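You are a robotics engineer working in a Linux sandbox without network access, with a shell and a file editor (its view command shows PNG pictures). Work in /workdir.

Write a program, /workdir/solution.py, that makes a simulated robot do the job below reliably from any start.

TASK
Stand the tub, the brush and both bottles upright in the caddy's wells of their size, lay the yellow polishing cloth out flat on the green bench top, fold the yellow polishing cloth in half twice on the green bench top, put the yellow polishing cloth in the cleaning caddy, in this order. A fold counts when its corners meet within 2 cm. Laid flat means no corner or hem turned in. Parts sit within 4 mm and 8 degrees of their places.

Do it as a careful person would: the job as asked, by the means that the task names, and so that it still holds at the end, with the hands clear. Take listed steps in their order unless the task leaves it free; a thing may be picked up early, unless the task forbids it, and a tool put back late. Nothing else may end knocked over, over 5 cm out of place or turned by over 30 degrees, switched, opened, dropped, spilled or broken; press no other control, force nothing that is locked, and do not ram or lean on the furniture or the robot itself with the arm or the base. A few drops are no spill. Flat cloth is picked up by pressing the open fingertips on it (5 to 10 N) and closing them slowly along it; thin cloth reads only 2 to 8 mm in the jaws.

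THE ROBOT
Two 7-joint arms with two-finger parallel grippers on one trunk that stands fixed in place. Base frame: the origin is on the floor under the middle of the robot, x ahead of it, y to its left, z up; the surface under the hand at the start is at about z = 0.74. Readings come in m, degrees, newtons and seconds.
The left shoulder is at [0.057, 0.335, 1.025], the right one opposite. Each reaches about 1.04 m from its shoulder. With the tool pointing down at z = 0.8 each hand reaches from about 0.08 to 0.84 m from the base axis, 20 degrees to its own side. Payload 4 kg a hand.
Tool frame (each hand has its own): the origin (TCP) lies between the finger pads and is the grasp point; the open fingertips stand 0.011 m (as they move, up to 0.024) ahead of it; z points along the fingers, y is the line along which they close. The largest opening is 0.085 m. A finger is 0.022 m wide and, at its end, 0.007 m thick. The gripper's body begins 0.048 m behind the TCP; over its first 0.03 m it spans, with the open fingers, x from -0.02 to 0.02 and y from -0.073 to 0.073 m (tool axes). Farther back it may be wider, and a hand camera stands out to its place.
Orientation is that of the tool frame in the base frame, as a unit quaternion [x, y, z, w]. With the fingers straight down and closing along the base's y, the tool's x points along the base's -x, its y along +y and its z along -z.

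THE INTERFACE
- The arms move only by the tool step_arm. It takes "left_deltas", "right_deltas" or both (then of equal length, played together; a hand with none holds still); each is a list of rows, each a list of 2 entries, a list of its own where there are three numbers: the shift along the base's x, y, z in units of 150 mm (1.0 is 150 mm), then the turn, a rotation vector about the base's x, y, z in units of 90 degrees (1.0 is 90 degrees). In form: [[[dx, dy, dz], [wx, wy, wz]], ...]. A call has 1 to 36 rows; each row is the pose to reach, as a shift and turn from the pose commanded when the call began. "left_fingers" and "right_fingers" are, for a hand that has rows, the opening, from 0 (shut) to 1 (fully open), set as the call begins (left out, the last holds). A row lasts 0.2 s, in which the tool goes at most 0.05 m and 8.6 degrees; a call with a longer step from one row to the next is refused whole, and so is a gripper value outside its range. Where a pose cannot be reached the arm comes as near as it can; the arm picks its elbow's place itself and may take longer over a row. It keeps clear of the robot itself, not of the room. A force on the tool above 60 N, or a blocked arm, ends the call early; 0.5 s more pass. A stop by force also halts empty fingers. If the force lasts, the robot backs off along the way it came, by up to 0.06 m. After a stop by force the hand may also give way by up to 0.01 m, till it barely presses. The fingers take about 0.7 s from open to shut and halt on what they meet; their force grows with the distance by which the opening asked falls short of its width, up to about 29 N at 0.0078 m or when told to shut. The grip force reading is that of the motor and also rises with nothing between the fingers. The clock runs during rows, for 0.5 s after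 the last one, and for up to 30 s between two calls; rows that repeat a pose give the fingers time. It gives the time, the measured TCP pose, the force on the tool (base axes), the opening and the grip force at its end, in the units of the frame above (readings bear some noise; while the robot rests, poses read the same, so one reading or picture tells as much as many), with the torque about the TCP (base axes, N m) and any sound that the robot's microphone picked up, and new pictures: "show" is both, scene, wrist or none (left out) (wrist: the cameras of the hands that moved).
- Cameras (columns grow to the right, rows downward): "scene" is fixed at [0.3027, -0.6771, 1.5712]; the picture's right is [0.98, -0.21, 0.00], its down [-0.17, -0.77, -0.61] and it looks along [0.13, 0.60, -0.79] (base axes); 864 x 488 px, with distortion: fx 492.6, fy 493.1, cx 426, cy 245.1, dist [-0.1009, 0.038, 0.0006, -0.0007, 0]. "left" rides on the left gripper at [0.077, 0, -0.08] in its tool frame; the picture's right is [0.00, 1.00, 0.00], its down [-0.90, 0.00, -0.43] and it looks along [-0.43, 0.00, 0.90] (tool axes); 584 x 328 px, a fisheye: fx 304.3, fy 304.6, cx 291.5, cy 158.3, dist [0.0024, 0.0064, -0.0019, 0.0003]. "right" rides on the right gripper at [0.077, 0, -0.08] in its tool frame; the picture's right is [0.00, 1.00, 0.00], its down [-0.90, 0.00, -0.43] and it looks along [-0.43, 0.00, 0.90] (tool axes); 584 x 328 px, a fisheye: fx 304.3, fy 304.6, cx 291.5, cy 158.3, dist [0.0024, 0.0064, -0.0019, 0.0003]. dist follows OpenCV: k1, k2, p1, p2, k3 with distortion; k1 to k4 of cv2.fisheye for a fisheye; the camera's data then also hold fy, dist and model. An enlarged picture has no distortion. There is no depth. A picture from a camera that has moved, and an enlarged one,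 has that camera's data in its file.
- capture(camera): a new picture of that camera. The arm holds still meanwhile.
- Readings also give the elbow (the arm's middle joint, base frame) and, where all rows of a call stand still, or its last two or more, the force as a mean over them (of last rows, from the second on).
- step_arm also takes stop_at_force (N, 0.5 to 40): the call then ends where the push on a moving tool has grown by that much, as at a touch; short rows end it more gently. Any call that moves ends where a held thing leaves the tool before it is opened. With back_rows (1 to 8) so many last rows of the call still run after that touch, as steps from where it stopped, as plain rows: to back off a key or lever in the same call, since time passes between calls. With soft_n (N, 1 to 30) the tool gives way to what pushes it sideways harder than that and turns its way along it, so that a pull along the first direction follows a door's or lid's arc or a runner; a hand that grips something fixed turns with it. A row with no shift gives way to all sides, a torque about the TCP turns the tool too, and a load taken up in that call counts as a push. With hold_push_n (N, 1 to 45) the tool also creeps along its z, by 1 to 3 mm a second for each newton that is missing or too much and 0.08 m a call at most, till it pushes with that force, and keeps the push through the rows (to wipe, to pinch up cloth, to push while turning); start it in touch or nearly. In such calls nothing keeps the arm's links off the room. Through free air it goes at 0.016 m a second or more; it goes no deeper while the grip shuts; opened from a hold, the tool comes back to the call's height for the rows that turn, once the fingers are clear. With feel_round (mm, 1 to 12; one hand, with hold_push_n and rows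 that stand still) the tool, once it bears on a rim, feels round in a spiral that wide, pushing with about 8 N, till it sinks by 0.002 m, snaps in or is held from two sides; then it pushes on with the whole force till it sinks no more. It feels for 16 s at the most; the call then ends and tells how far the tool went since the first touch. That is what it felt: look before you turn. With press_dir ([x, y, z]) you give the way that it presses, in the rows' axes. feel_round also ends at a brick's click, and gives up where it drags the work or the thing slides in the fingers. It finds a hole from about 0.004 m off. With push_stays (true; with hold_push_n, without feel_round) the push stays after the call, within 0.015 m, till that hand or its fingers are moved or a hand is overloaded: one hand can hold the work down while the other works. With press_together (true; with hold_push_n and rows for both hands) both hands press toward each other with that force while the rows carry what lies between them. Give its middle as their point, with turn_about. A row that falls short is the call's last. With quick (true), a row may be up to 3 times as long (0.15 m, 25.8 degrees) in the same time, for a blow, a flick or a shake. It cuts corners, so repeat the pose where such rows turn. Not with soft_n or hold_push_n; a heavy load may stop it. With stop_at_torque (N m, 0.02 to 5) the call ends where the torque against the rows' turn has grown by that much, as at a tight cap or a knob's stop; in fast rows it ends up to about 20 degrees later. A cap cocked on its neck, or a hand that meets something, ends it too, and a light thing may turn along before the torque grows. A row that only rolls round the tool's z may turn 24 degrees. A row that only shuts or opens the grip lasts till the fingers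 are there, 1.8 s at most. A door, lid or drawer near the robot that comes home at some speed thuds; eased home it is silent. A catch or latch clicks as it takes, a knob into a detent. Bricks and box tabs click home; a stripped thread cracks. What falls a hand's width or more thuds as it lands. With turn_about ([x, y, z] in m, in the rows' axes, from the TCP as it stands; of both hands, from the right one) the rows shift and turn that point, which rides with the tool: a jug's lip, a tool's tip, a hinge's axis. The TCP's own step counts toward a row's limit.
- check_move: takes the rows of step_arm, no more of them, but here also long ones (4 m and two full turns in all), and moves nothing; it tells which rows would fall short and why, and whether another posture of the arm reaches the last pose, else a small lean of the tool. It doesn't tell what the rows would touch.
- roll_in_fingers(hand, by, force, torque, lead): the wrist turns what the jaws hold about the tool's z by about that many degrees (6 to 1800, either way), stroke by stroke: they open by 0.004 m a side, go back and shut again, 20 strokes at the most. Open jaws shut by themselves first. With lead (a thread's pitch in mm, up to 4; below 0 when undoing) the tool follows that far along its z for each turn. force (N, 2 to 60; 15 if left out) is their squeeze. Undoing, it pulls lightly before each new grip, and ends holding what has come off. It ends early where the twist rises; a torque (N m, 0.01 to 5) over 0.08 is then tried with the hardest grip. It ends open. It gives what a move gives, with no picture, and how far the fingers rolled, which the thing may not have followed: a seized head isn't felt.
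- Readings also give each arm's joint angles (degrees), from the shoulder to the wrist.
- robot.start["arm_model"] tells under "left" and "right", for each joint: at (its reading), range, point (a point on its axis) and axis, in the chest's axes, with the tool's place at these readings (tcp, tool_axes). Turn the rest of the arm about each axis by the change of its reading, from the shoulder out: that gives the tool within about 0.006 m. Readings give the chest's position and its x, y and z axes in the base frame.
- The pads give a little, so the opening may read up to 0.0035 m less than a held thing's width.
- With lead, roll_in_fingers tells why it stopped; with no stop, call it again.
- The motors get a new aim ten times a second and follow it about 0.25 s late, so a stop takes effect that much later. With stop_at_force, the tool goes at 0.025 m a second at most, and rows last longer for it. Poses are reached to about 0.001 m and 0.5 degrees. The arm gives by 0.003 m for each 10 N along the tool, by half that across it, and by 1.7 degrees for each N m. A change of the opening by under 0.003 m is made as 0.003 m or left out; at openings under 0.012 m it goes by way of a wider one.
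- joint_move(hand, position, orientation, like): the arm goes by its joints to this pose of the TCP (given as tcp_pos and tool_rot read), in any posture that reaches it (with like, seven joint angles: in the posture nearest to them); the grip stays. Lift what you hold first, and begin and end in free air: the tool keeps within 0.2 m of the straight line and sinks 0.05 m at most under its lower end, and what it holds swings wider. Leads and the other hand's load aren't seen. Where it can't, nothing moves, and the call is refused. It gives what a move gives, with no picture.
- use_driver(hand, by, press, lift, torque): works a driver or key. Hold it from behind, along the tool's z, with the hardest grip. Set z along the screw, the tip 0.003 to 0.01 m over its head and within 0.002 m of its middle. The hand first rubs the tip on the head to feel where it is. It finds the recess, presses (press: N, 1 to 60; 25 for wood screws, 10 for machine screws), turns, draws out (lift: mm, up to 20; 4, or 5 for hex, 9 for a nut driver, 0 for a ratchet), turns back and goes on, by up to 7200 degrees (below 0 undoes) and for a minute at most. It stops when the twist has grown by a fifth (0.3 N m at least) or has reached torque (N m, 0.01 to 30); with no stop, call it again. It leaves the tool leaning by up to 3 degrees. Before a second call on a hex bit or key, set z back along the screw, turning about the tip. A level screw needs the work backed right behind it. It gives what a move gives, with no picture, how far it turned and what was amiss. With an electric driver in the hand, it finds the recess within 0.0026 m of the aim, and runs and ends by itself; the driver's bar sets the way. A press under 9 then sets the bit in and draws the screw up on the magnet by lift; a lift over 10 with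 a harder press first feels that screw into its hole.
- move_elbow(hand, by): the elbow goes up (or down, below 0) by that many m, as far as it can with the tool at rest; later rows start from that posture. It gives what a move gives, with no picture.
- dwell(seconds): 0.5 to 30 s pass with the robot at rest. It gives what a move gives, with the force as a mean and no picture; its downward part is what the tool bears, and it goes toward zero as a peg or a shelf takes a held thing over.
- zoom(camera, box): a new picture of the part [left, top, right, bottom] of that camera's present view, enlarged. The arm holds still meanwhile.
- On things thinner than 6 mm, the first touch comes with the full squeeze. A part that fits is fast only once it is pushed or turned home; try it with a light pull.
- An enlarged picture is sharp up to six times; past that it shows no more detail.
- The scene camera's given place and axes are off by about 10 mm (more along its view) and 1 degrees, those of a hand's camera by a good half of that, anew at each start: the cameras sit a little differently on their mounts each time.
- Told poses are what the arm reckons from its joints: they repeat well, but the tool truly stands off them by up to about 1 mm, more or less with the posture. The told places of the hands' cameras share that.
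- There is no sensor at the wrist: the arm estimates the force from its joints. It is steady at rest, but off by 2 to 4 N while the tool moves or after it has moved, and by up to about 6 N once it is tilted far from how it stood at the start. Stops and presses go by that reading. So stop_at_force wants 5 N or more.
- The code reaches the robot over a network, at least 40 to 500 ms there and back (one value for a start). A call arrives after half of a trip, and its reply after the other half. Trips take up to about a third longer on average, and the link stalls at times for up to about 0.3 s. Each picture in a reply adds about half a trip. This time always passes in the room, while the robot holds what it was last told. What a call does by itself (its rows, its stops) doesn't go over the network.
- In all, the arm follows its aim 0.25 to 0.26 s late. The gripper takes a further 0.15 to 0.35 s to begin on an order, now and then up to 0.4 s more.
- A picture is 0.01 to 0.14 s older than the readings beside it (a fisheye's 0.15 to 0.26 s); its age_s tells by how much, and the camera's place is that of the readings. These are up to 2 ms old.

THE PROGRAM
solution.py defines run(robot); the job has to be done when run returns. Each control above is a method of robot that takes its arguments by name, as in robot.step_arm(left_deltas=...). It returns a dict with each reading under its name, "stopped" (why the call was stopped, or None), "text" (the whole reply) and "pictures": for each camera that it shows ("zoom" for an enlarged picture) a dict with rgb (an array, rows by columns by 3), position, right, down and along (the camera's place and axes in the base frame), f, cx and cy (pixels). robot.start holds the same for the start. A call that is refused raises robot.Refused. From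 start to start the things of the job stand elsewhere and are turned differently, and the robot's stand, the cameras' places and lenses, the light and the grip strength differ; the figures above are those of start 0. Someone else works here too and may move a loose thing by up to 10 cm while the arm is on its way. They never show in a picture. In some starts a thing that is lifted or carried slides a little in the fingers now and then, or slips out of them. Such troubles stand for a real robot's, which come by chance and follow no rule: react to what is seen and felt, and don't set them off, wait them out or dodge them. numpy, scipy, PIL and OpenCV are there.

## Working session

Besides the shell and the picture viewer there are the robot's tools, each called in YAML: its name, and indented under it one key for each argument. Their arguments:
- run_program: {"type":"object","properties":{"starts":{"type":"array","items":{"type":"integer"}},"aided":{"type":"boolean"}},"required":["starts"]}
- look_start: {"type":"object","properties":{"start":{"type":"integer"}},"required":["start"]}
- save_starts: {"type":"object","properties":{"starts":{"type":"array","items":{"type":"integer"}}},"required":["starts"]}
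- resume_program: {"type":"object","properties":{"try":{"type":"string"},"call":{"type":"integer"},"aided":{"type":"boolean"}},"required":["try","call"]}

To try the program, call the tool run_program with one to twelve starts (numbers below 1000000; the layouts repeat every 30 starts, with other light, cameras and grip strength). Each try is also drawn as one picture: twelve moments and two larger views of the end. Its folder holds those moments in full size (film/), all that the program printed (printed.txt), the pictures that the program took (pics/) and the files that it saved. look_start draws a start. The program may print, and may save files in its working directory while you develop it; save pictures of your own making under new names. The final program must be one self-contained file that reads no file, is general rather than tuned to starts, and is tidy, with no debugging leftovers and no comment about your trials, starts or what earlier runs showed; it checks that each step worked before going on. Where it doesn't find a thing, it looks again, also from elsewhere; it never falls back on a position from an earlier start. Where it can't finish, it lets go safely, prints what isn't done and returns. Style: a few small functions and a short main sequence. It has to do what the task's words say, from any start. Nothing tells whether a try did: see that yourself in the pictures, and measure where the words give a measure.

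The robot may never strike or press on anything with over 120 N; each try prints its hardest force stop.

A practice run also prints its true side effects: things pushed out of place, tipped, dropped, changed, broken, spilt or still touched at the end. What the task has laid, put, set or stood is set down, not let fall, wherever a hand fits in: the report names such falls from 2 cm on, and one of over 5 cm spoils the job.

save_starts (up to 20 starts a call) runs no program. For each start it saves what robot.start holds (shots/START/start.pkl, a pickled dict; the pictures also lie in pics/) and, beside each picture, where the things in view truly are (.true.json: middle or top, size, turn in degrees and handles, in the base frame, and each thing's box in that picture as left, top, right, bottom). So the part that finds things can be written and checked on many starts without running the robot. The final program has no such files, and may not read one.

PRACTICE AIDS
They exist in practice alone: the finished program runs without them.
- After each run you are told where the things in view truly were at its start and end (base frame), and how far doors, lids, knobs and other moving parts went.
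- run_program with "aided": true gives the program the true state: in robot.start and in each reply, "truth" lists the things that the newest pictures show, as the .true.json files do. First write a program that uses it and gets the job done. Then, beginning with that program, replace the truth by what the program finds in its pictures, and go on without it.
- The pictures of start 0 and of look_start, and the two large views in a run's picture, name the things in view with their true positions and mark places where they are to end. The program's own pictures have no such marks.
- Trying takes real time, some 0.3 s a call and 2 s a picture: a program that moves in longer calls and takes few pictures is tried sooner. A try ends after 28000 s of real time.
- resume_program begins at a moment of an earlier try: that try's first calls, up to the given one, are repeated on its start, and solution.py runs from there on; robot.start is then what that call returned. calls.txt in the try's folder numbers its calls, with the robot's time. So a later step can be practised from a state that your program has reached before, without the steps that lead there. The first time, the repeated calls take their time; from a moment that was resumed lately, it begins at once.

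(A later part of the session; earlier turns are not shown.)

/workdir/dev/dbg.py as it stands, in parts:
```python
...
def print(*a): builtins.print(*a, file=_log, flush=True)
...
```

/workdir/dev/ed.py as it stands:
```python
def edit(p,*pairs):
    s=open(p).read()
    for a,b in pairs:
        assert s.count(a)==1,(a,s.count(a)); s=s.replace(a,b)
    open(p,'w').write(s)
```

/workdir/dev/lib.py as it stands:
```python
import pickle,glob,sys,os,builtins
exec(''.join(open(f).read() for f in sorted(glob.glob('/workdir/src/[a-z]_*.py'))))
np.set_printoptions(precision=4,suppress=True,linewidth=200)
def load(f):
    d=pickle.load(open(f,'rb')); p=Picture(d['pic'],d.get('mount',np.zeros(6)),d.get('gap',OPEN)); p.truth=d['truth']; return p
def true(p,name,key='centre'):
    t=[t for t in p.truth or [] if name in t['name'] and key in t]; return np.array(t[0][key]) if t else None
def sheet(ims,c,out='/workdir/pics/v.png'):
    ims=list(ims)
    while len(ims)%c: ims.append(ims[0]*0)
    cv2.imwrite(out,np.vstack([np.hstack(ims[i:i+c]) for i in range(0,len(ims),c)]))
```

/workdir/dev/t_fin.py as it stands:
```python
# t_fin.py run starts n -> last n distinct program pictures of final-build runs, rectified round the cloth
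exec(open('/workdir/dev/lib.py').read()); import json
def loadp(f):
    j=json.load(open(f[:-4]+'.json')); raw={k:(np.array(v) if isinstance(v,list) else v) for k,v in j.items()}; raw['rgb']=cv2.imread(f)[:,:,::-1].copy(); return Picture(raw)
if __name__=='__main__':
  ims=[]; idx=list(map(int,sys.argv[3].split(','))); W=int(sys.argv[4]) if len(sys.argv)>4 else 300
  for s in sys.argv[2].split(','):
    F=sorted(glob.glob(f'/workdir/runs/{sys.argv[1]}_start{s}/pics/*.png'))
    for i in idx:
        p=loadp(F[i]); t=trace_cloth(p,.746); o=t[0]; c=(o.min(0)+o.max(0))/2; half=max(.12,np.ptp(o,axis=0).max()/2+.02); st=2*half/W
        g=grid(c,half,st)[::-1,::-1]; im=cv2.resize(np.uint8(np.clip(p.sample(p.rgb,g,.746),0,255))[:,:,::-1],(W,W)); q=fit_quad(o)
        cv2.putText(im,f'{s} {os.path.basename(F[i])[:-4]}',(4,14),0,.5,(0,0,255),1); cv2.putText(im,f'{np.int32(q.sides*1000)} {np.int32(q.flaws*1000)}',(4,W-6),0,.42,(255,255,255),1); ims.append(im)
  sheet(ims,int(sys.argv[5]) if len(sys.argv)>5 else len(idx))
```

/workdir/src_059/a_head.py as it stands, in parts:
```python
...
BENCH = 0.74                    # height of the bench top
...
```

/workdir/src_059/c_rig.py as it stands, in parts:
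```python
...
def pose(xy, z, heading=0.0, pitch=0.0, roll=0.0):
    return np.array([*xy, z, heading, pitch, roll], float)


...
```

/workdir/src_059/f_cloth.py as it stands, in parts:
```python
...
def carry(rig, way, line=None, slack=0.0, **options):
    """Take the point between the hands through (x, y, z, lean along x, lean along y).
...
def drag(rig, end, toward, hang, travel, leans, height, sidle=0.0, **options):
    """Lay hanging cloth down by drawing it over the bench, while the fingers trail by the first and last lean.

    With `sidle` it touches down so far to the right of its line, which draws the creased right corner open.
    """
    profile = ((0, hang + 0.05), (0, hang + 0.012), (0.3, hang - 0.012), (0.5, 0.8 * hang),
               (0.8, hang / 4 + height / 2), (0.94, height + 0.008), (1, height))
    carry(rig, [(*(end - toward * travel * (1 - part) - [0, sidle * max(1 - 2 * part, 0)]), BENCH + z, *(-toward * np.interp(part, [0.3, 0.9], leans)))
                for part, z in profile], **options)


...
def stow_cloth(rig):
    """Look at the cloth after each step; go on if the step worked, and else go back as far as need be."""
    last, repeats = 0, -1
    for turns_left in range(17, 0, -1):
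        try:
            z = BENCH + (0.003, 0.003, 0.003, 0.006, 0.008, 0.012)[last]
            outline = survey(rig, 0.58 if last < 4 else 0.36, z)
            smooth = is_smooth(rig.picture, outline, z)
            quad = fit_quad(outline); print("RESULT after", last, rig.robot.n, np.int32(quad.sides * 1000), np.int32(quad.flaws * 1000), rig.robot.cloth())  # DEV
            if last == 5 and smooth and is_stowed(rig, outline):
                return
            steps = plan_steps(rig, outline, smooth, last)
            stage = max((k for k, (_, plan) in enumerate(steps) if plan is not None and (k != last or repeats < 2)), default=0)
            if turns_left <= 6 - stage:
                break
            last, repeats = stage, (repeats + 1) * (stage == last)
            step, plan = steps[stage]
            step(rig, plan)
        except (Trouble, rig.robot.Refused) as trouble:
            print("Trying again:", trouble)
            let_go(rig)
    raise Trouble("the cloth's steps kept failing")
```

View /workdir/pics/v1.png

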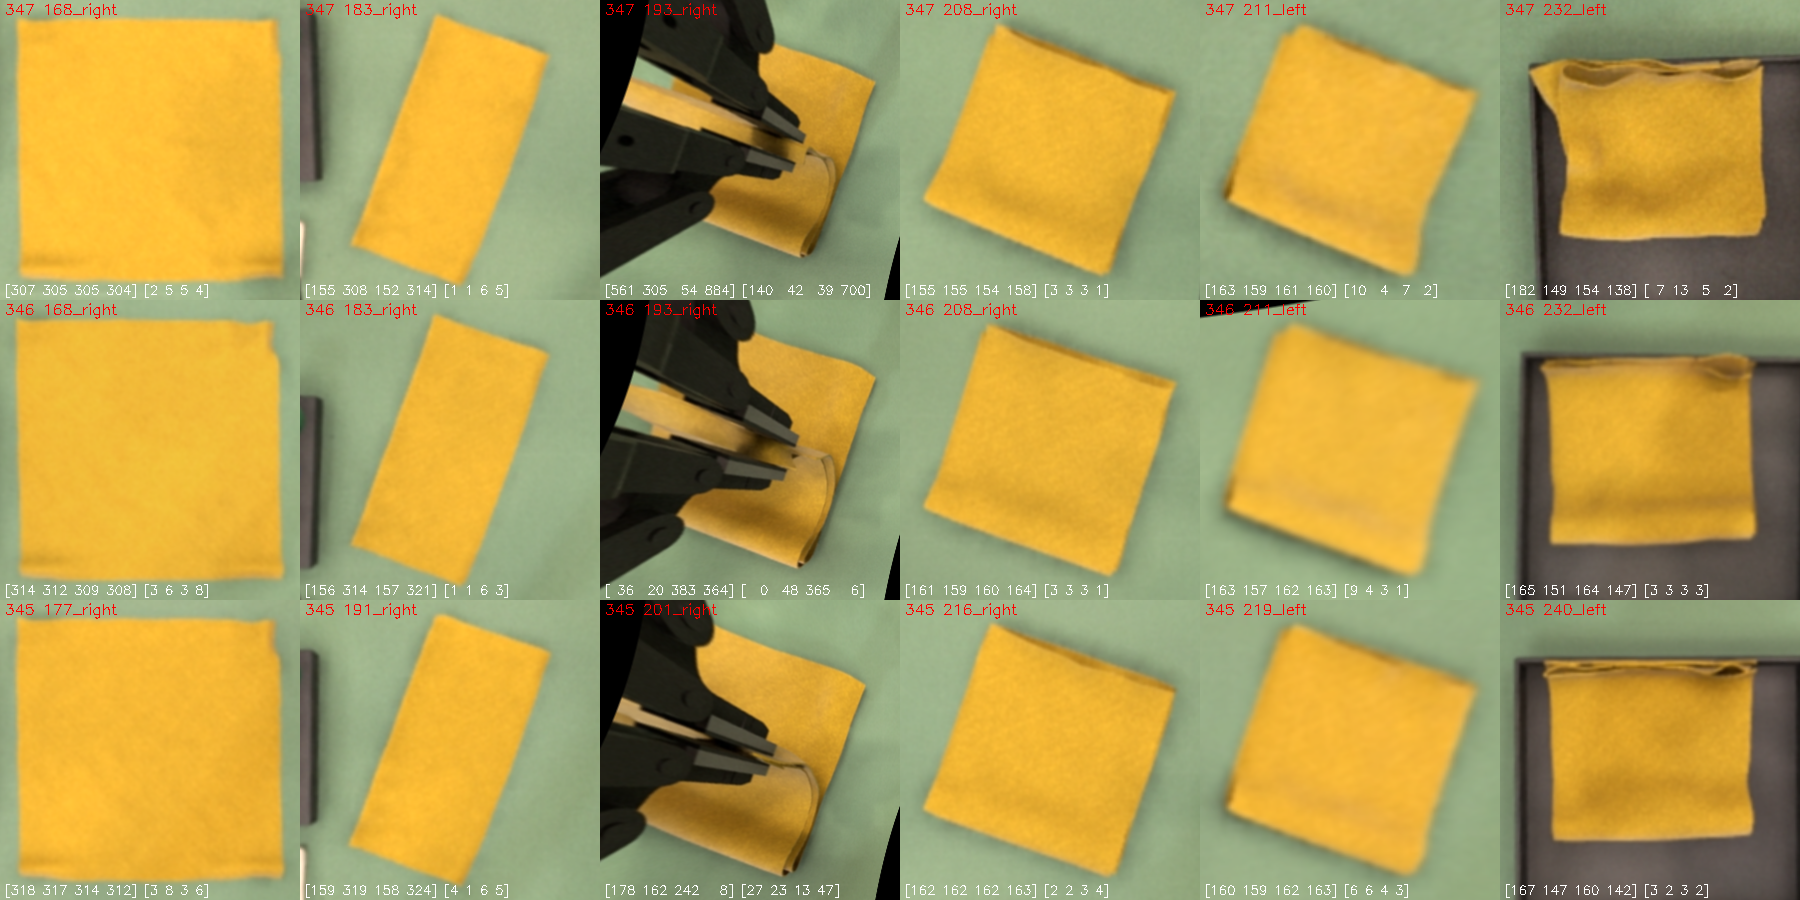

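View /workdir/pics/v2.png

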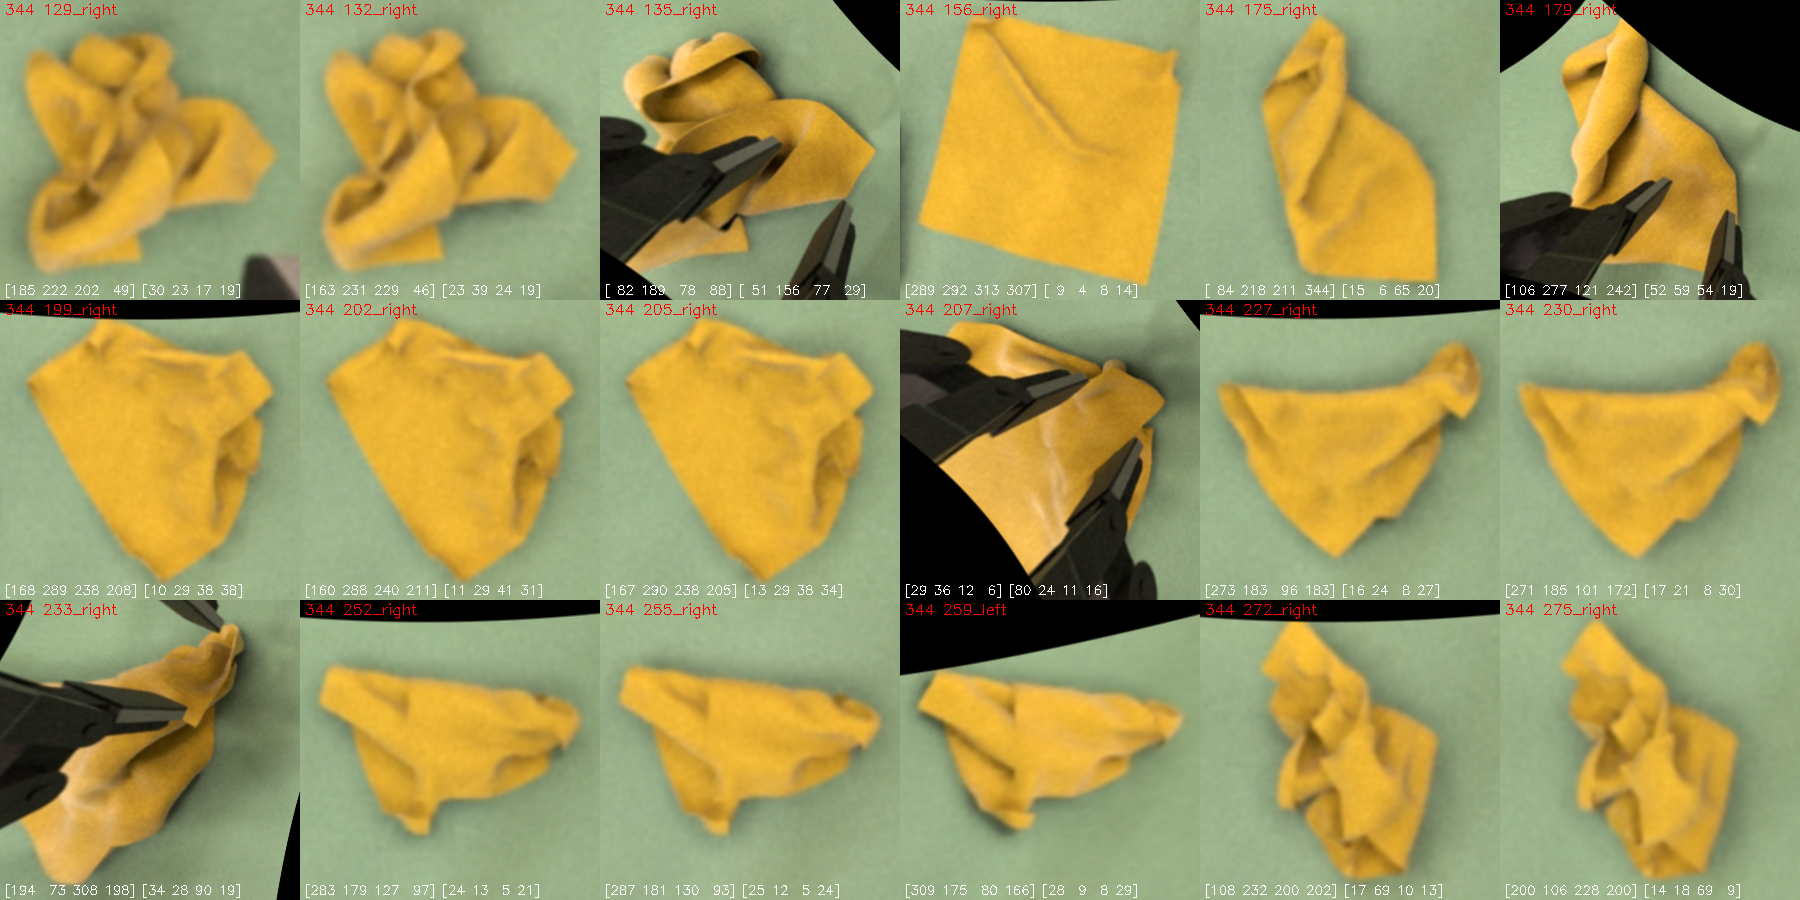

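```bash
cd /workdir; python3 - <<'E'
import cv2,glob,numpy as np
rows=[]
for r,s in (('060',347),('059',318),('059',327),('060',346)):
    F=sorted(glob.glob(f'runs/{r}_start{s}/pics/*.png'))
    ims=[]
    for f in F[-3:]:
        im=cv2.imread(f); h=cv2.cvtColor(im,cv2.COLOR_BGR2HSV); m=(h[...,0]>12)&(h[...,0]<28)&(h[...,1]>150)
        y,x=np.nonzero(m); cx,cy=np.median(x),np.median(y); half=max(50,int(np.sqrt(m.sum())*.85))
        c=cv2.getRectSubPix(im,(2*half,2*half),(float(cx),float(cy))); c=cv2.resize(c,(420,420),interpolation=cv2.INTER_CUBIC); cv2.putText(c,f'{s} {f[-13:-4]}',(4,16),0,.6,(0,0,255),2); ims.append(c)
    rows.append(np.vstack(ims))
cv2.imwrite('pics/v.png',np.hstack(rows))
E
ls runs/060_start347/film; tail -32 runs/060_start347/calls.txt | tr '\n' ';'
```

```text
00_0s.png
01_28s.png
02_56s.png
03_76s.png
04_103s.png
05_133s.png
06_158s.png
07_202s.png
08_256s.png
09_329s.png
10_407s.png
11_483s.png
162 394.7 s step_arm;163 401.6 s joint_move;164 406.9 s joint_move;165 408.5 s step_arm;166 408.8 s capture;167 412.0 s joint_move;168 413.6 s step_arm;169 413.9 s capture;170 418.1 s joint_move;171 421.1 s step_arm;172 421.4 s capture;173 428.3 s step_arm;174 429.9 s step_arm;175 433.3 s step_arm;176 435.0 s step_arm;177 441.1 s step_arm;178 445.5 s step_arm;179 447.5 s step_arm;180 448.7 s step_arm;181 450.7 s step_arm;182 452.3 s step_arm;183 458.9 s joint_move;184 465.6 s joint_move;185 467.7 s step_arm;186 468.0 s capture;187 472.0 s joint_move;188 475.0 s joint_move;189 477.1 s step_arm;190 477.5 s capture;191 480.1 s step_arm;192 480.4 s capture;193 483.3 s step_arm;
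```

View /workdir/pics/v.png

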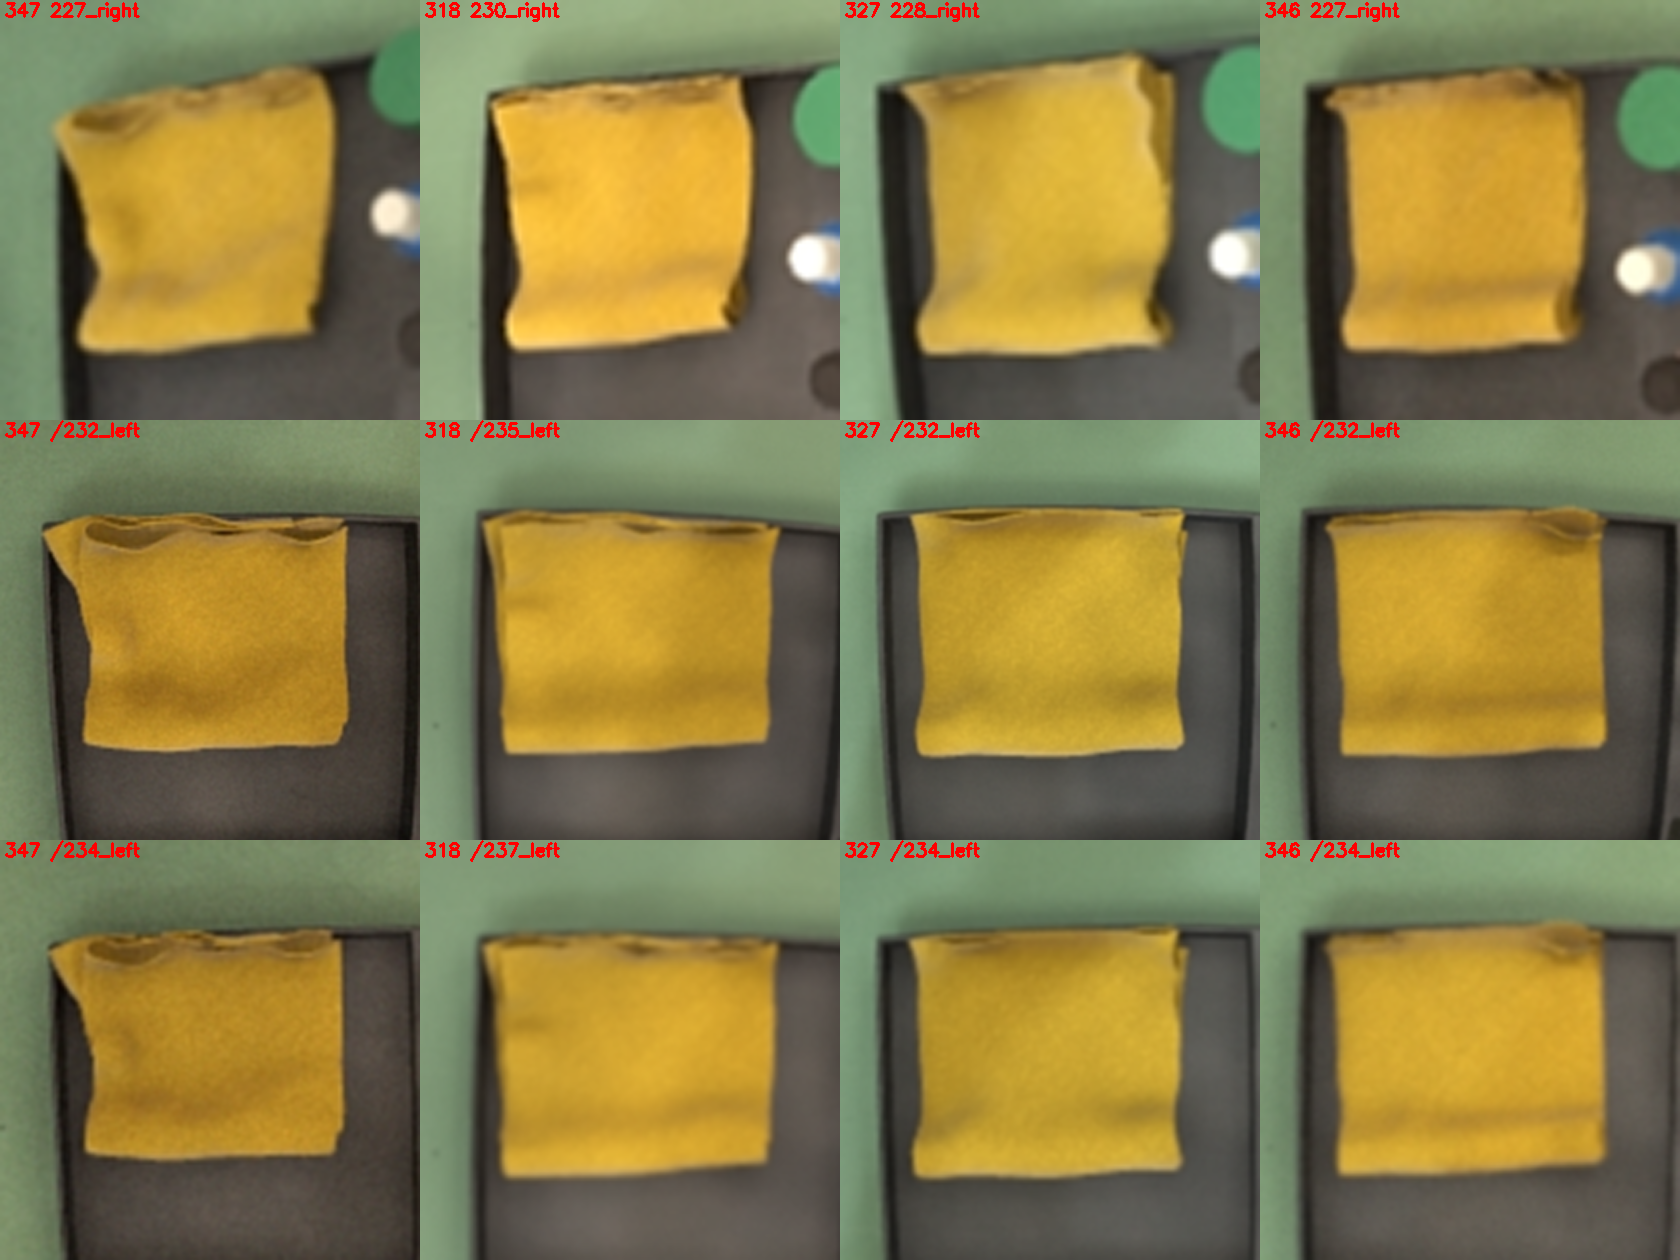

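```bash
cd /workdir && sed -n '/^class Rig/,/^def viewpoint/p' src/c_rig.py | head -150; cat dev/t_mock.py | head -60
```

```text
class Rig:
    """The robot, moved through poses, and what it knows of the bench."""

    def __init__(self, robot):
        self.robot = robot
        self.pose = {hand: np.zeros(6) for hand in HANDS}
        self.mount = {hand: np.zeros(6) for hand in HANDS}
        self.picture = self.caddy = None
        self.spot = np.array([0.49, -0.2])  # middle of the free place for the cloth
        self.drawn = 1                      # 1 or -1: the cloth was last drawn away from the robot or toward it
        self.note(robot.start)

    def note(self, reply):
        self.reply = reply
        for hand in HANDS:
            turn = Rotation.from_quat(reply[hand + "_tool_rot"])
            heading, roll, pitch = (turn * DOWN).as_euler("ZXY", degrees=True)
            tip = reply[hand + "_tcp_pos"] + turn.apply([0, 0, TIP])
            self.pose[hand] = np.array([*tip, nearest(heading, self.pose[hand][3], 360), -pitch, roll])

    def gap(self, hand):
        return self.reply[hand + "_finger_gap"]

    def pace(self, ways, step):
        """Evenly paced poses along each hand's way, as many for each hand."""
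        ways = {hand: np.vstack([self.pose[hand], way]) for hand, way in ways.items()}
        legs = np.diff(list(ways.values()), axis=1)
        counts = np.ceil(np.maximum(norm(legs[..., :3]) / step, norm(legs[..., 3:]) / 5.5).max(axis=0) + 1e-6)
        return {hand: [q for a, b, n in zip(way, way[1:], counts) for q in np.linspace(a, b, int(n) + 1)[1:]] for hand, way in ways.items()}

    def move(self, ways, gap=None, step=0.04, wait=0, **options):
        """Take hands through their poses together. Tells whether a move with stop_at_force met something."""
        ways = {hand: [q if np.array_equal(q, self.pose[hand]) else reachable(hand, q) for q in way] for hand, way in self.pace(ways, step).items()}
        rows = {hand: way + way[-1:] * wait for hand, way in self.pace(ways, 0.046).items()}
        for first in range(0, len(next(iter(rows.values()))), 36):
            for hand, way in rows.items():
                start, part = self.pose[hand], way[first:first + 36]
                turns = [(rotation(q) * rotation(start).inv()).as_rotvec() / (np.pi / 2) for q in part]
                options[hand + "_deltas"] = [[list((tcp(q) - tcp(start)) / 0.15), list(w)] for q, w in zip(part, turns)]
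                if gap is not None:
                    options[hand + "_fingers"] = min(gap / OPEN, 1.0)
                self.pose[hand] = part[-1]
            self.note(self.robot.step_arm(**options))
            if self.reply["stopped"] and "stop_at_force" in options:
                return True
            short = max(norm(self.pose[hand][:3] - way[:first + 36][-1][:3]) for hand, way in rows.items())
            if self.reply["stopped"] or ("out of reach" in self.reply["text"] and short > 0.012):
                raise Trouble(self.reply["stopped"] or "a pose was out of reach")
        return False

    def shift(self, hands, by=(0, 0, 0), **options):
        return self.move({hand: self.pose[hand] + [*by, 0, 0, 0] for hand in hands}, **options)

    def rise(self, hands=HANDS, z=0.93):
        low = [hand for hand in hands if self.pose[hand][2] < z - 0.005]
        if low:
            self.move({hand: self.pose[hand] + (z - self.pose[hand][2]) * UP for hand in low})

    def swing(self, hand, q):
        """Go to a pose in free air by the joints, which unwinds the arm's posture."""
        self.rise([hand])
        try:
            reply = self.robot.joint_move(hand=hand, position=list(tcp(q)), orientation=list(rotation(q).as_quat()), like=ELBOW_OUT)
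        except self.robot.Refused:
            return self.move({hand: q})
        self.pose[hand] = q
        self.note(reply)

    def park(self, hand):
        if norm(self.pose[hand][:3] - PARK[hand][:3]) > 0.02:
            self.swing(hand, PARK[hand])

    def look(self, hand, q=None, wait=1, **options):
        """The picture of the hand's camera, from that pose if one is given."""
        if q is not None:
            with suppress(Trouble):
                self.move({hand: q}, wait=wait, **options)
        self.picture = Picture(self.robot.capture(camera=hand)["pictures"][hand], self.mount[hand], self.gap(hand))
        return self.picture


import sys; sys.argv=['x']; __name__='m'
exec(open('/workdir/dev/lib.py').read()); exec(open('/workdir/dev/mock.py').read().split("    def capture")[0]); import re
class M2(Mock):
    n=0
    def cloth(s): return ''
    def step_arm(s,**k):
        r=Mock.step_arm(s,**k); r['left_finger_gap']=r['right_finger_gap']=.003; return r
for st in (4,11,23):
    d=f'/workdir/runs/041_start{st}'; T=open(d+'/log.txt').read(); pic=lambda n: load(glob.glob(f'{d}/{int(n):03d}_*.pkl')[0])
    P=[pic(n) for n in re.findall(r'RESULT (?:heap|spread|fold1|fold2|stow) (\d+)',T)]; robot=M2(f'x_start{st}'); rig=Rig(robot)
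    rig.spot=np.array(re.search(r'RESULT   grips \[(.*?)\]',T)[1].split(),float); cad=find_caddy(P[-1]); it=iter(P)
    def look(s,hand,q=None,wait=1,**k):
        if q is not None: s.move({hand:q},wait=wait,**k)
        return pic(re.search(r"pic (\d+) right \['far_corner|pic (\d+) right \['flip",T)[2])
    Rig.look=look
    def locate_caddy(rig): rig.caddy=cad
    def is_smooth(*a): return True
    def survey(rig,closest,z):
        rig.rise(); rig.park('left'); rig.swing('right',viewpoint('right',rig.spot,.58)); print('t',round(robot.t)); return trace_cloth(next(it),z)[0]
    stow_cloth(rig); survey=None
    rig.rise(); fetch(rig,trace_cloth(P[-1],.75)[0]); fetch(rig,trace_cloth(P[0],.75)[0]); let_go(rig)
```

```bash
cd /workdir && grep -l "left the tool" runs/05[0-9]_start*/printed.txt runs/04[2-9]_start*/printed.txt 2>/dev/null | while read f; do echo $f; grep -h -B2 -A1 "left the tool" $f | cut -c1-170; done | head -90; python3 dev/t_fin.py 060 344 49,51,52,55,56,58,59,62,63,66,67,70 260 6
```

```text
runs/059_start308/printed.txt
Trying again: stopped in row 5 (left hand): the held thing left the tool; the commanded pose is now the measured one
The items stand in their wells and the folded cloth lies in the caddy.
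```

View /workdir/pics/v.png

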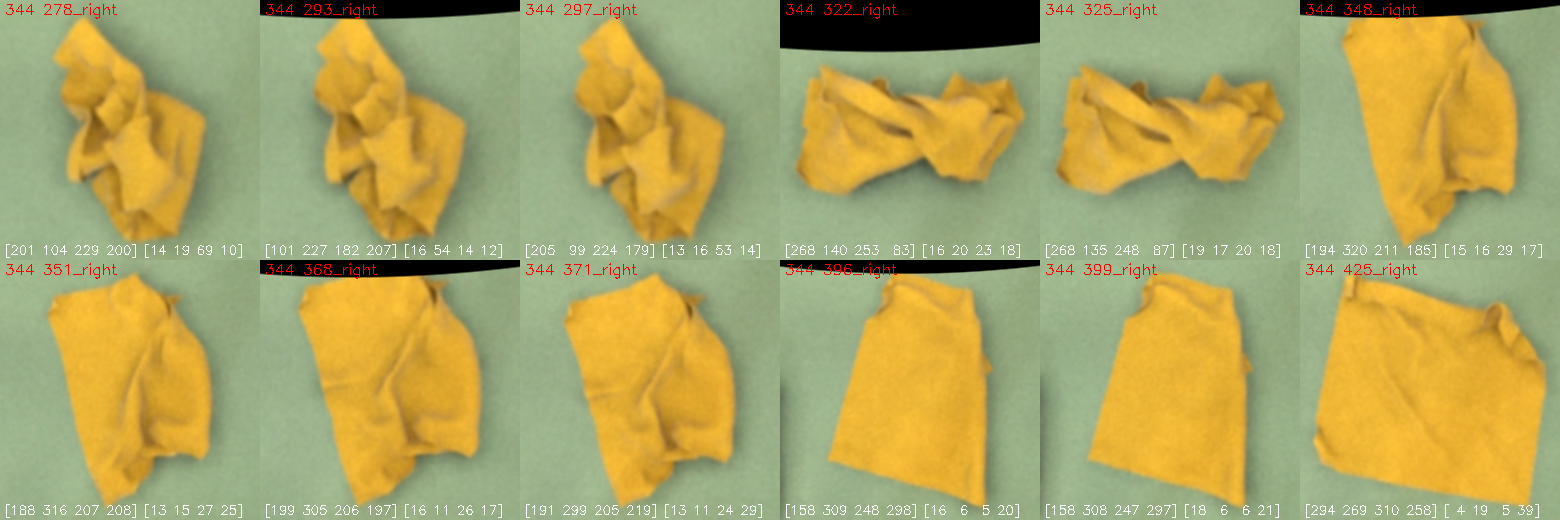

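```bash
cd /workdir && python3 - <<'E'
exec(open('dev/ed.py').read())
edit('src/f_cloth.py',('''    carry(rig, [(*(end - toward * travel * (1 - part) - [0, sidle * max(1 - 2 * part, 0)]), BENCH + z, *(-toward * np.interp(part, [0.3, 0.9], leans)))
                for part, z in profile], **options)
''','''    way = [(*(end - toward * travel * (1 - part) - [0, sidle * max(1 - 2 * part, 0)]), BENCH + z, *(-toward * np.interp(part, [0.3, 0.9], leans)))
           for part, z in profile]
    try:
        carry(rig, way, **options)
    except Trouble as trouble:
        if "left the tool" not in str(trouble):
            raise
        print("The cloth slipped from one hand; the other lays it down.")
        carry(rig, [point for point in way[:-1] if point[2] < rig.pose["right"][2]] + way[-1:], **options)
'''),('range(17, 0, -1)','range(20, 0, -1)'))
E
cat dev/t_sw.py | head -30; for r in 055 056 057 058; do python3 dev/t_sw.py $r 2>&1 | cut -c1-200; done
```

```text
import re,glob,sys,numpy as np
for r in sys.argv[1:]:
  for d in sorted(glob.glob(f'/workdir/runs/{r}_start*'),key=lambda d:int(d.split('start')[1])):
    T=open(d+'/log.txt').read(); i=T.find("['pinch', 'stow']")
    if i<0: continue
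    L=re.findall(r"\['(?:pinch|carry)', 'stow'\] s \| l \[(.*?)\] F(\[.*?\]) g(\S+) q\S+ \| r \[(.*?)\] F(\[.*?\]) g(\S+) q",T[i-30:T.find('RESULT after',i)])
    E=lambda a:max(eval('['+a[1]+','+a[2]+']')) if a else -1
    b=list(re.finditer(r"RESULT after 4 .*? edges \[(.*?)\] diag \[(.*?)\]",T[:i])); a=re.search(r"RESULT after 5 .*? edges \[(.*?)\] diag \[(.*?)\]",T[i:])
    v=re.search(r"RESULT variant (.*)",T)
    print(f"{d.split('/')[-1].replace('start',''):8s}",'L',' '.join(f'{l[2]:8s}' for l in L[2:]),'| R',' '.join(f'{l[5]:8s}' for l in L[2:]),'|',E(b[-1] if b else None),'>',E(a),v[1][:60] if v and r in('054','053') else '')
055_3    L 11.5/15  10.8/12  10.8/12  10.8/12  | R 11.2/13  11.2/12  10.8/11  10.8/10  | 11 > 17 
055_4    L 11.9/26  11.5/25  9.5/18   9.5/18   | R 12.3/20  6.6/20   6.3/11   6.3/12   | 15 > 15 
055_5    L 9.7/19   10.3/0   6.8/6    6.8/6    | R 14.3/29  11.2/23  11.7/26  11.7/25  | 14 > 16 
055_6    L 12.2/13  11.2/11  10.9/10  10.9/10  | R 9.6/9    8.0/5    8.0/4    8.0/4    | 14 > 13 
055_8    L 11.6/24  10.8/20  10.4/20  10.4/19  | R 10.8/22  10.0/19  8.8/14   8.8/14   | 19 > 16 
055_10   L 7.6/19   6.4/16   6.0/15   6.0/15   | R 9.6/12   8.8/10   8.4/9    8.4/9    | 15 > 18 
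055_11   L 10.8/14  9.6/12   7.6/8    7.6/7    | R 9.2/13   8.9/11   7.9/10   7.9/9    | 30 > 18 
055_14   L 12.1/11  8.8/6    7.7/3    7.7/4    | R 13.3/16  12.1/12  11.2/11  11.2/10  | 15 > 15 
055_18   L 10.9/23  9.6/17   8.1/10   8.1/11   | R 7.1/6    7.1/6    7.1/5    7.1/5    | 15 > 16 
055_23   L 10.5/27  10.1/25  10.1/25  10.1/25  | R 7.3/18   6.6/17   6.6/16   6.6/16   | 21 > 26 
056_167  L 10.8/18  8.9/12   7.6/4    7.6/4    | R 13.5/21  11.6/21  11.6/20  11.6/20  | 13 > 14 
056_168  L 7.9/16   7.6/5    7.2/4    7.6/5    | R 9.7/14   8.6/12   8.3/11   8.3/10   | 12 > 13 
056_173  L 10.1/18  7.9/9    7.2/6    6.8/6    | R 11.2/21  11.2/20  11.2/21  11.2/21  | 15 > 19 
056_174  L 8.9/6    8.1/5    7.8/4    7.8/4    | R 15.2/12  11.8/14  11.8/14  8.5/2    | 15 > 69 
056_175  L 9.9/18   8.0/11   6.4/4    | R 11.3/17  8.7/14   6.0/0    | 16 > 88 
056_176  L 8.0/10   6.9/7    7.1/8    7.1/8    | R 15.3/19  14.8/19  11.2/14  11.2/14  | 14 > 18 
056_178  L 11.5/10  7.7/16   6.7/12   6.7/12   | R 10.9/24  10.4/23  10.4/23  10.4/22  | 18 > 11 
056_179  L 8.0/19   6.4/12   6.0/10   6.0/10   | R 14.0/25  9.7/18   9.7/18   9.7/18   | 16 > 12 
056_183  L 7.2/10   6.7/8    6.7/8    6.7/9    | R 9.1/17   7.2/11   7.2/10   7.2/10   | 14 > 31 
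056_186  L 9.9/17   7.7/7    7.2/5    7.2/5    | R 14.1/23  11.2/26  11.2/26  11.2/26  | 12 > 10 
056_190  L 10.8/22  8.8/16   6.4/22   6.4/22   | R 9.2/16   8.8/14   8.4/13   8.4/13   | 12 > 17 
057_219  L 7.2/17   6.4/15   6.4/14   6.4/14   | R 10.7/37  10.7/24  10.7/24  10.7/24  | -1 > -1 
057_222  L 8.9/17   7.6/13   7.3/13   7.3/12   | R 11.2/29  10.9/28  10.9/28  10.9/27  | -1 > -1 
057_223  L 6.7/17   6.1/14   6.1/10   6.4/10   | R 8.1/25   7.5/24   7.2/22   7.2/22   | -1 > -1 
057_224  L 6.0/13   6.0/13   5.6/13   6.0/13   | R 8.5/26   8.1/24   8.1/23   8.1/24   | -1 > -1 
057_225  L 11.3/16  6.7/17   6.0/14   6.5/15   | R 7.9/15   6.7/12   6.7/12   6.7/12   | -1 > -1 
057_226  L 5.5/24   6.0/12   6.0/12   6.0/12   | R 7.5/28   8.5/20   8.5/19   8.5/19   | -1 > -1 
057_229  L 7.1/23   6.5/20   6.5/19   6.5/19   | R 6.8/26   6.8/24   6.8/24   6.8/24   | -1 > -1 
057_230  L 11.2/20  8.0/18   6.8/14   6.8/14   | R 15.2/22  10.4/30  8.0/17   8.0/16   | -1 > -1 
057_231  L 11.9/18  10.1/12  10.1/12  9.5/12   | R 14.0/12  10.1/16  10.1/12  9.5/11   | -1 > -1 
057_232  L 7.1/18   6.4/14   6.0/13   6.0/13   | R 13.6/25  14.0/25  13.6/25  13.6/25  | -1 > -1 
058_1    L 8.8/12   7.6/9    7.2/9    7.2/8    | R 14.4/17  12.8/14  12.0/22  12.0/22  | 12 > 15 
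058_4    L 11.5/22  8.8/21   7.3/13   7.7/14   | R 11.9/25  11.2/21  11.2/21  11.2/21  | 15 > 15 
058_7    L 7.7/13   6.5/9    4.8/27   5.3/28   | R 6.5/22   6.7/6    6.7/5    6.7/5    | 15 > 8 
058_9    L 8.9/16   5.9/6    5.9/6    5.9/6    | R 10.7/23  9.2/17   8.9/15   8.9/15   | 21 > 17 
058_10   L 8.0/12   6.8/10   6.4/9    6.4/9    | R 14.0/18  13.6/17  13.2/16  13.2/16  | 16 > 18 
058_12   L 7.5/18   7.3/16   6.7/16   6.7/15   | R 10.7/29  7.5/13   7.5/12   7.3/11   | 13 > 14 
058_14   L 11.2/12  8.8/10   9.2/10   9.2/10   | R 16.0/15  12.1/14  10.4/10  10.4/10  | 19 > -1 
058_15   L 8.5/10   7.0/8    6.3/6    6.7/7    | R 11.1/20  10.4/19  10.4/18  10.4/14  | 12 > 15 
058_16   L 11.8/22  9.1/16   7.2/9    7.6/10   | R 11.8/22  9.5/16   9.1/15   9.1/16   | 15 > 12 
058_20   L 11.2/23  10.4/22  10.0/22  10.4/22  | R 13.3/14  11.6/22  11.2/23  11.2/23  | 14 > 12 
058_22   L 10.8/15  7.2/20   6.5/17   6.5/17   | R 11.2/20  10.8/20  10.8/20  10.8/20  | 12 > 16 
```

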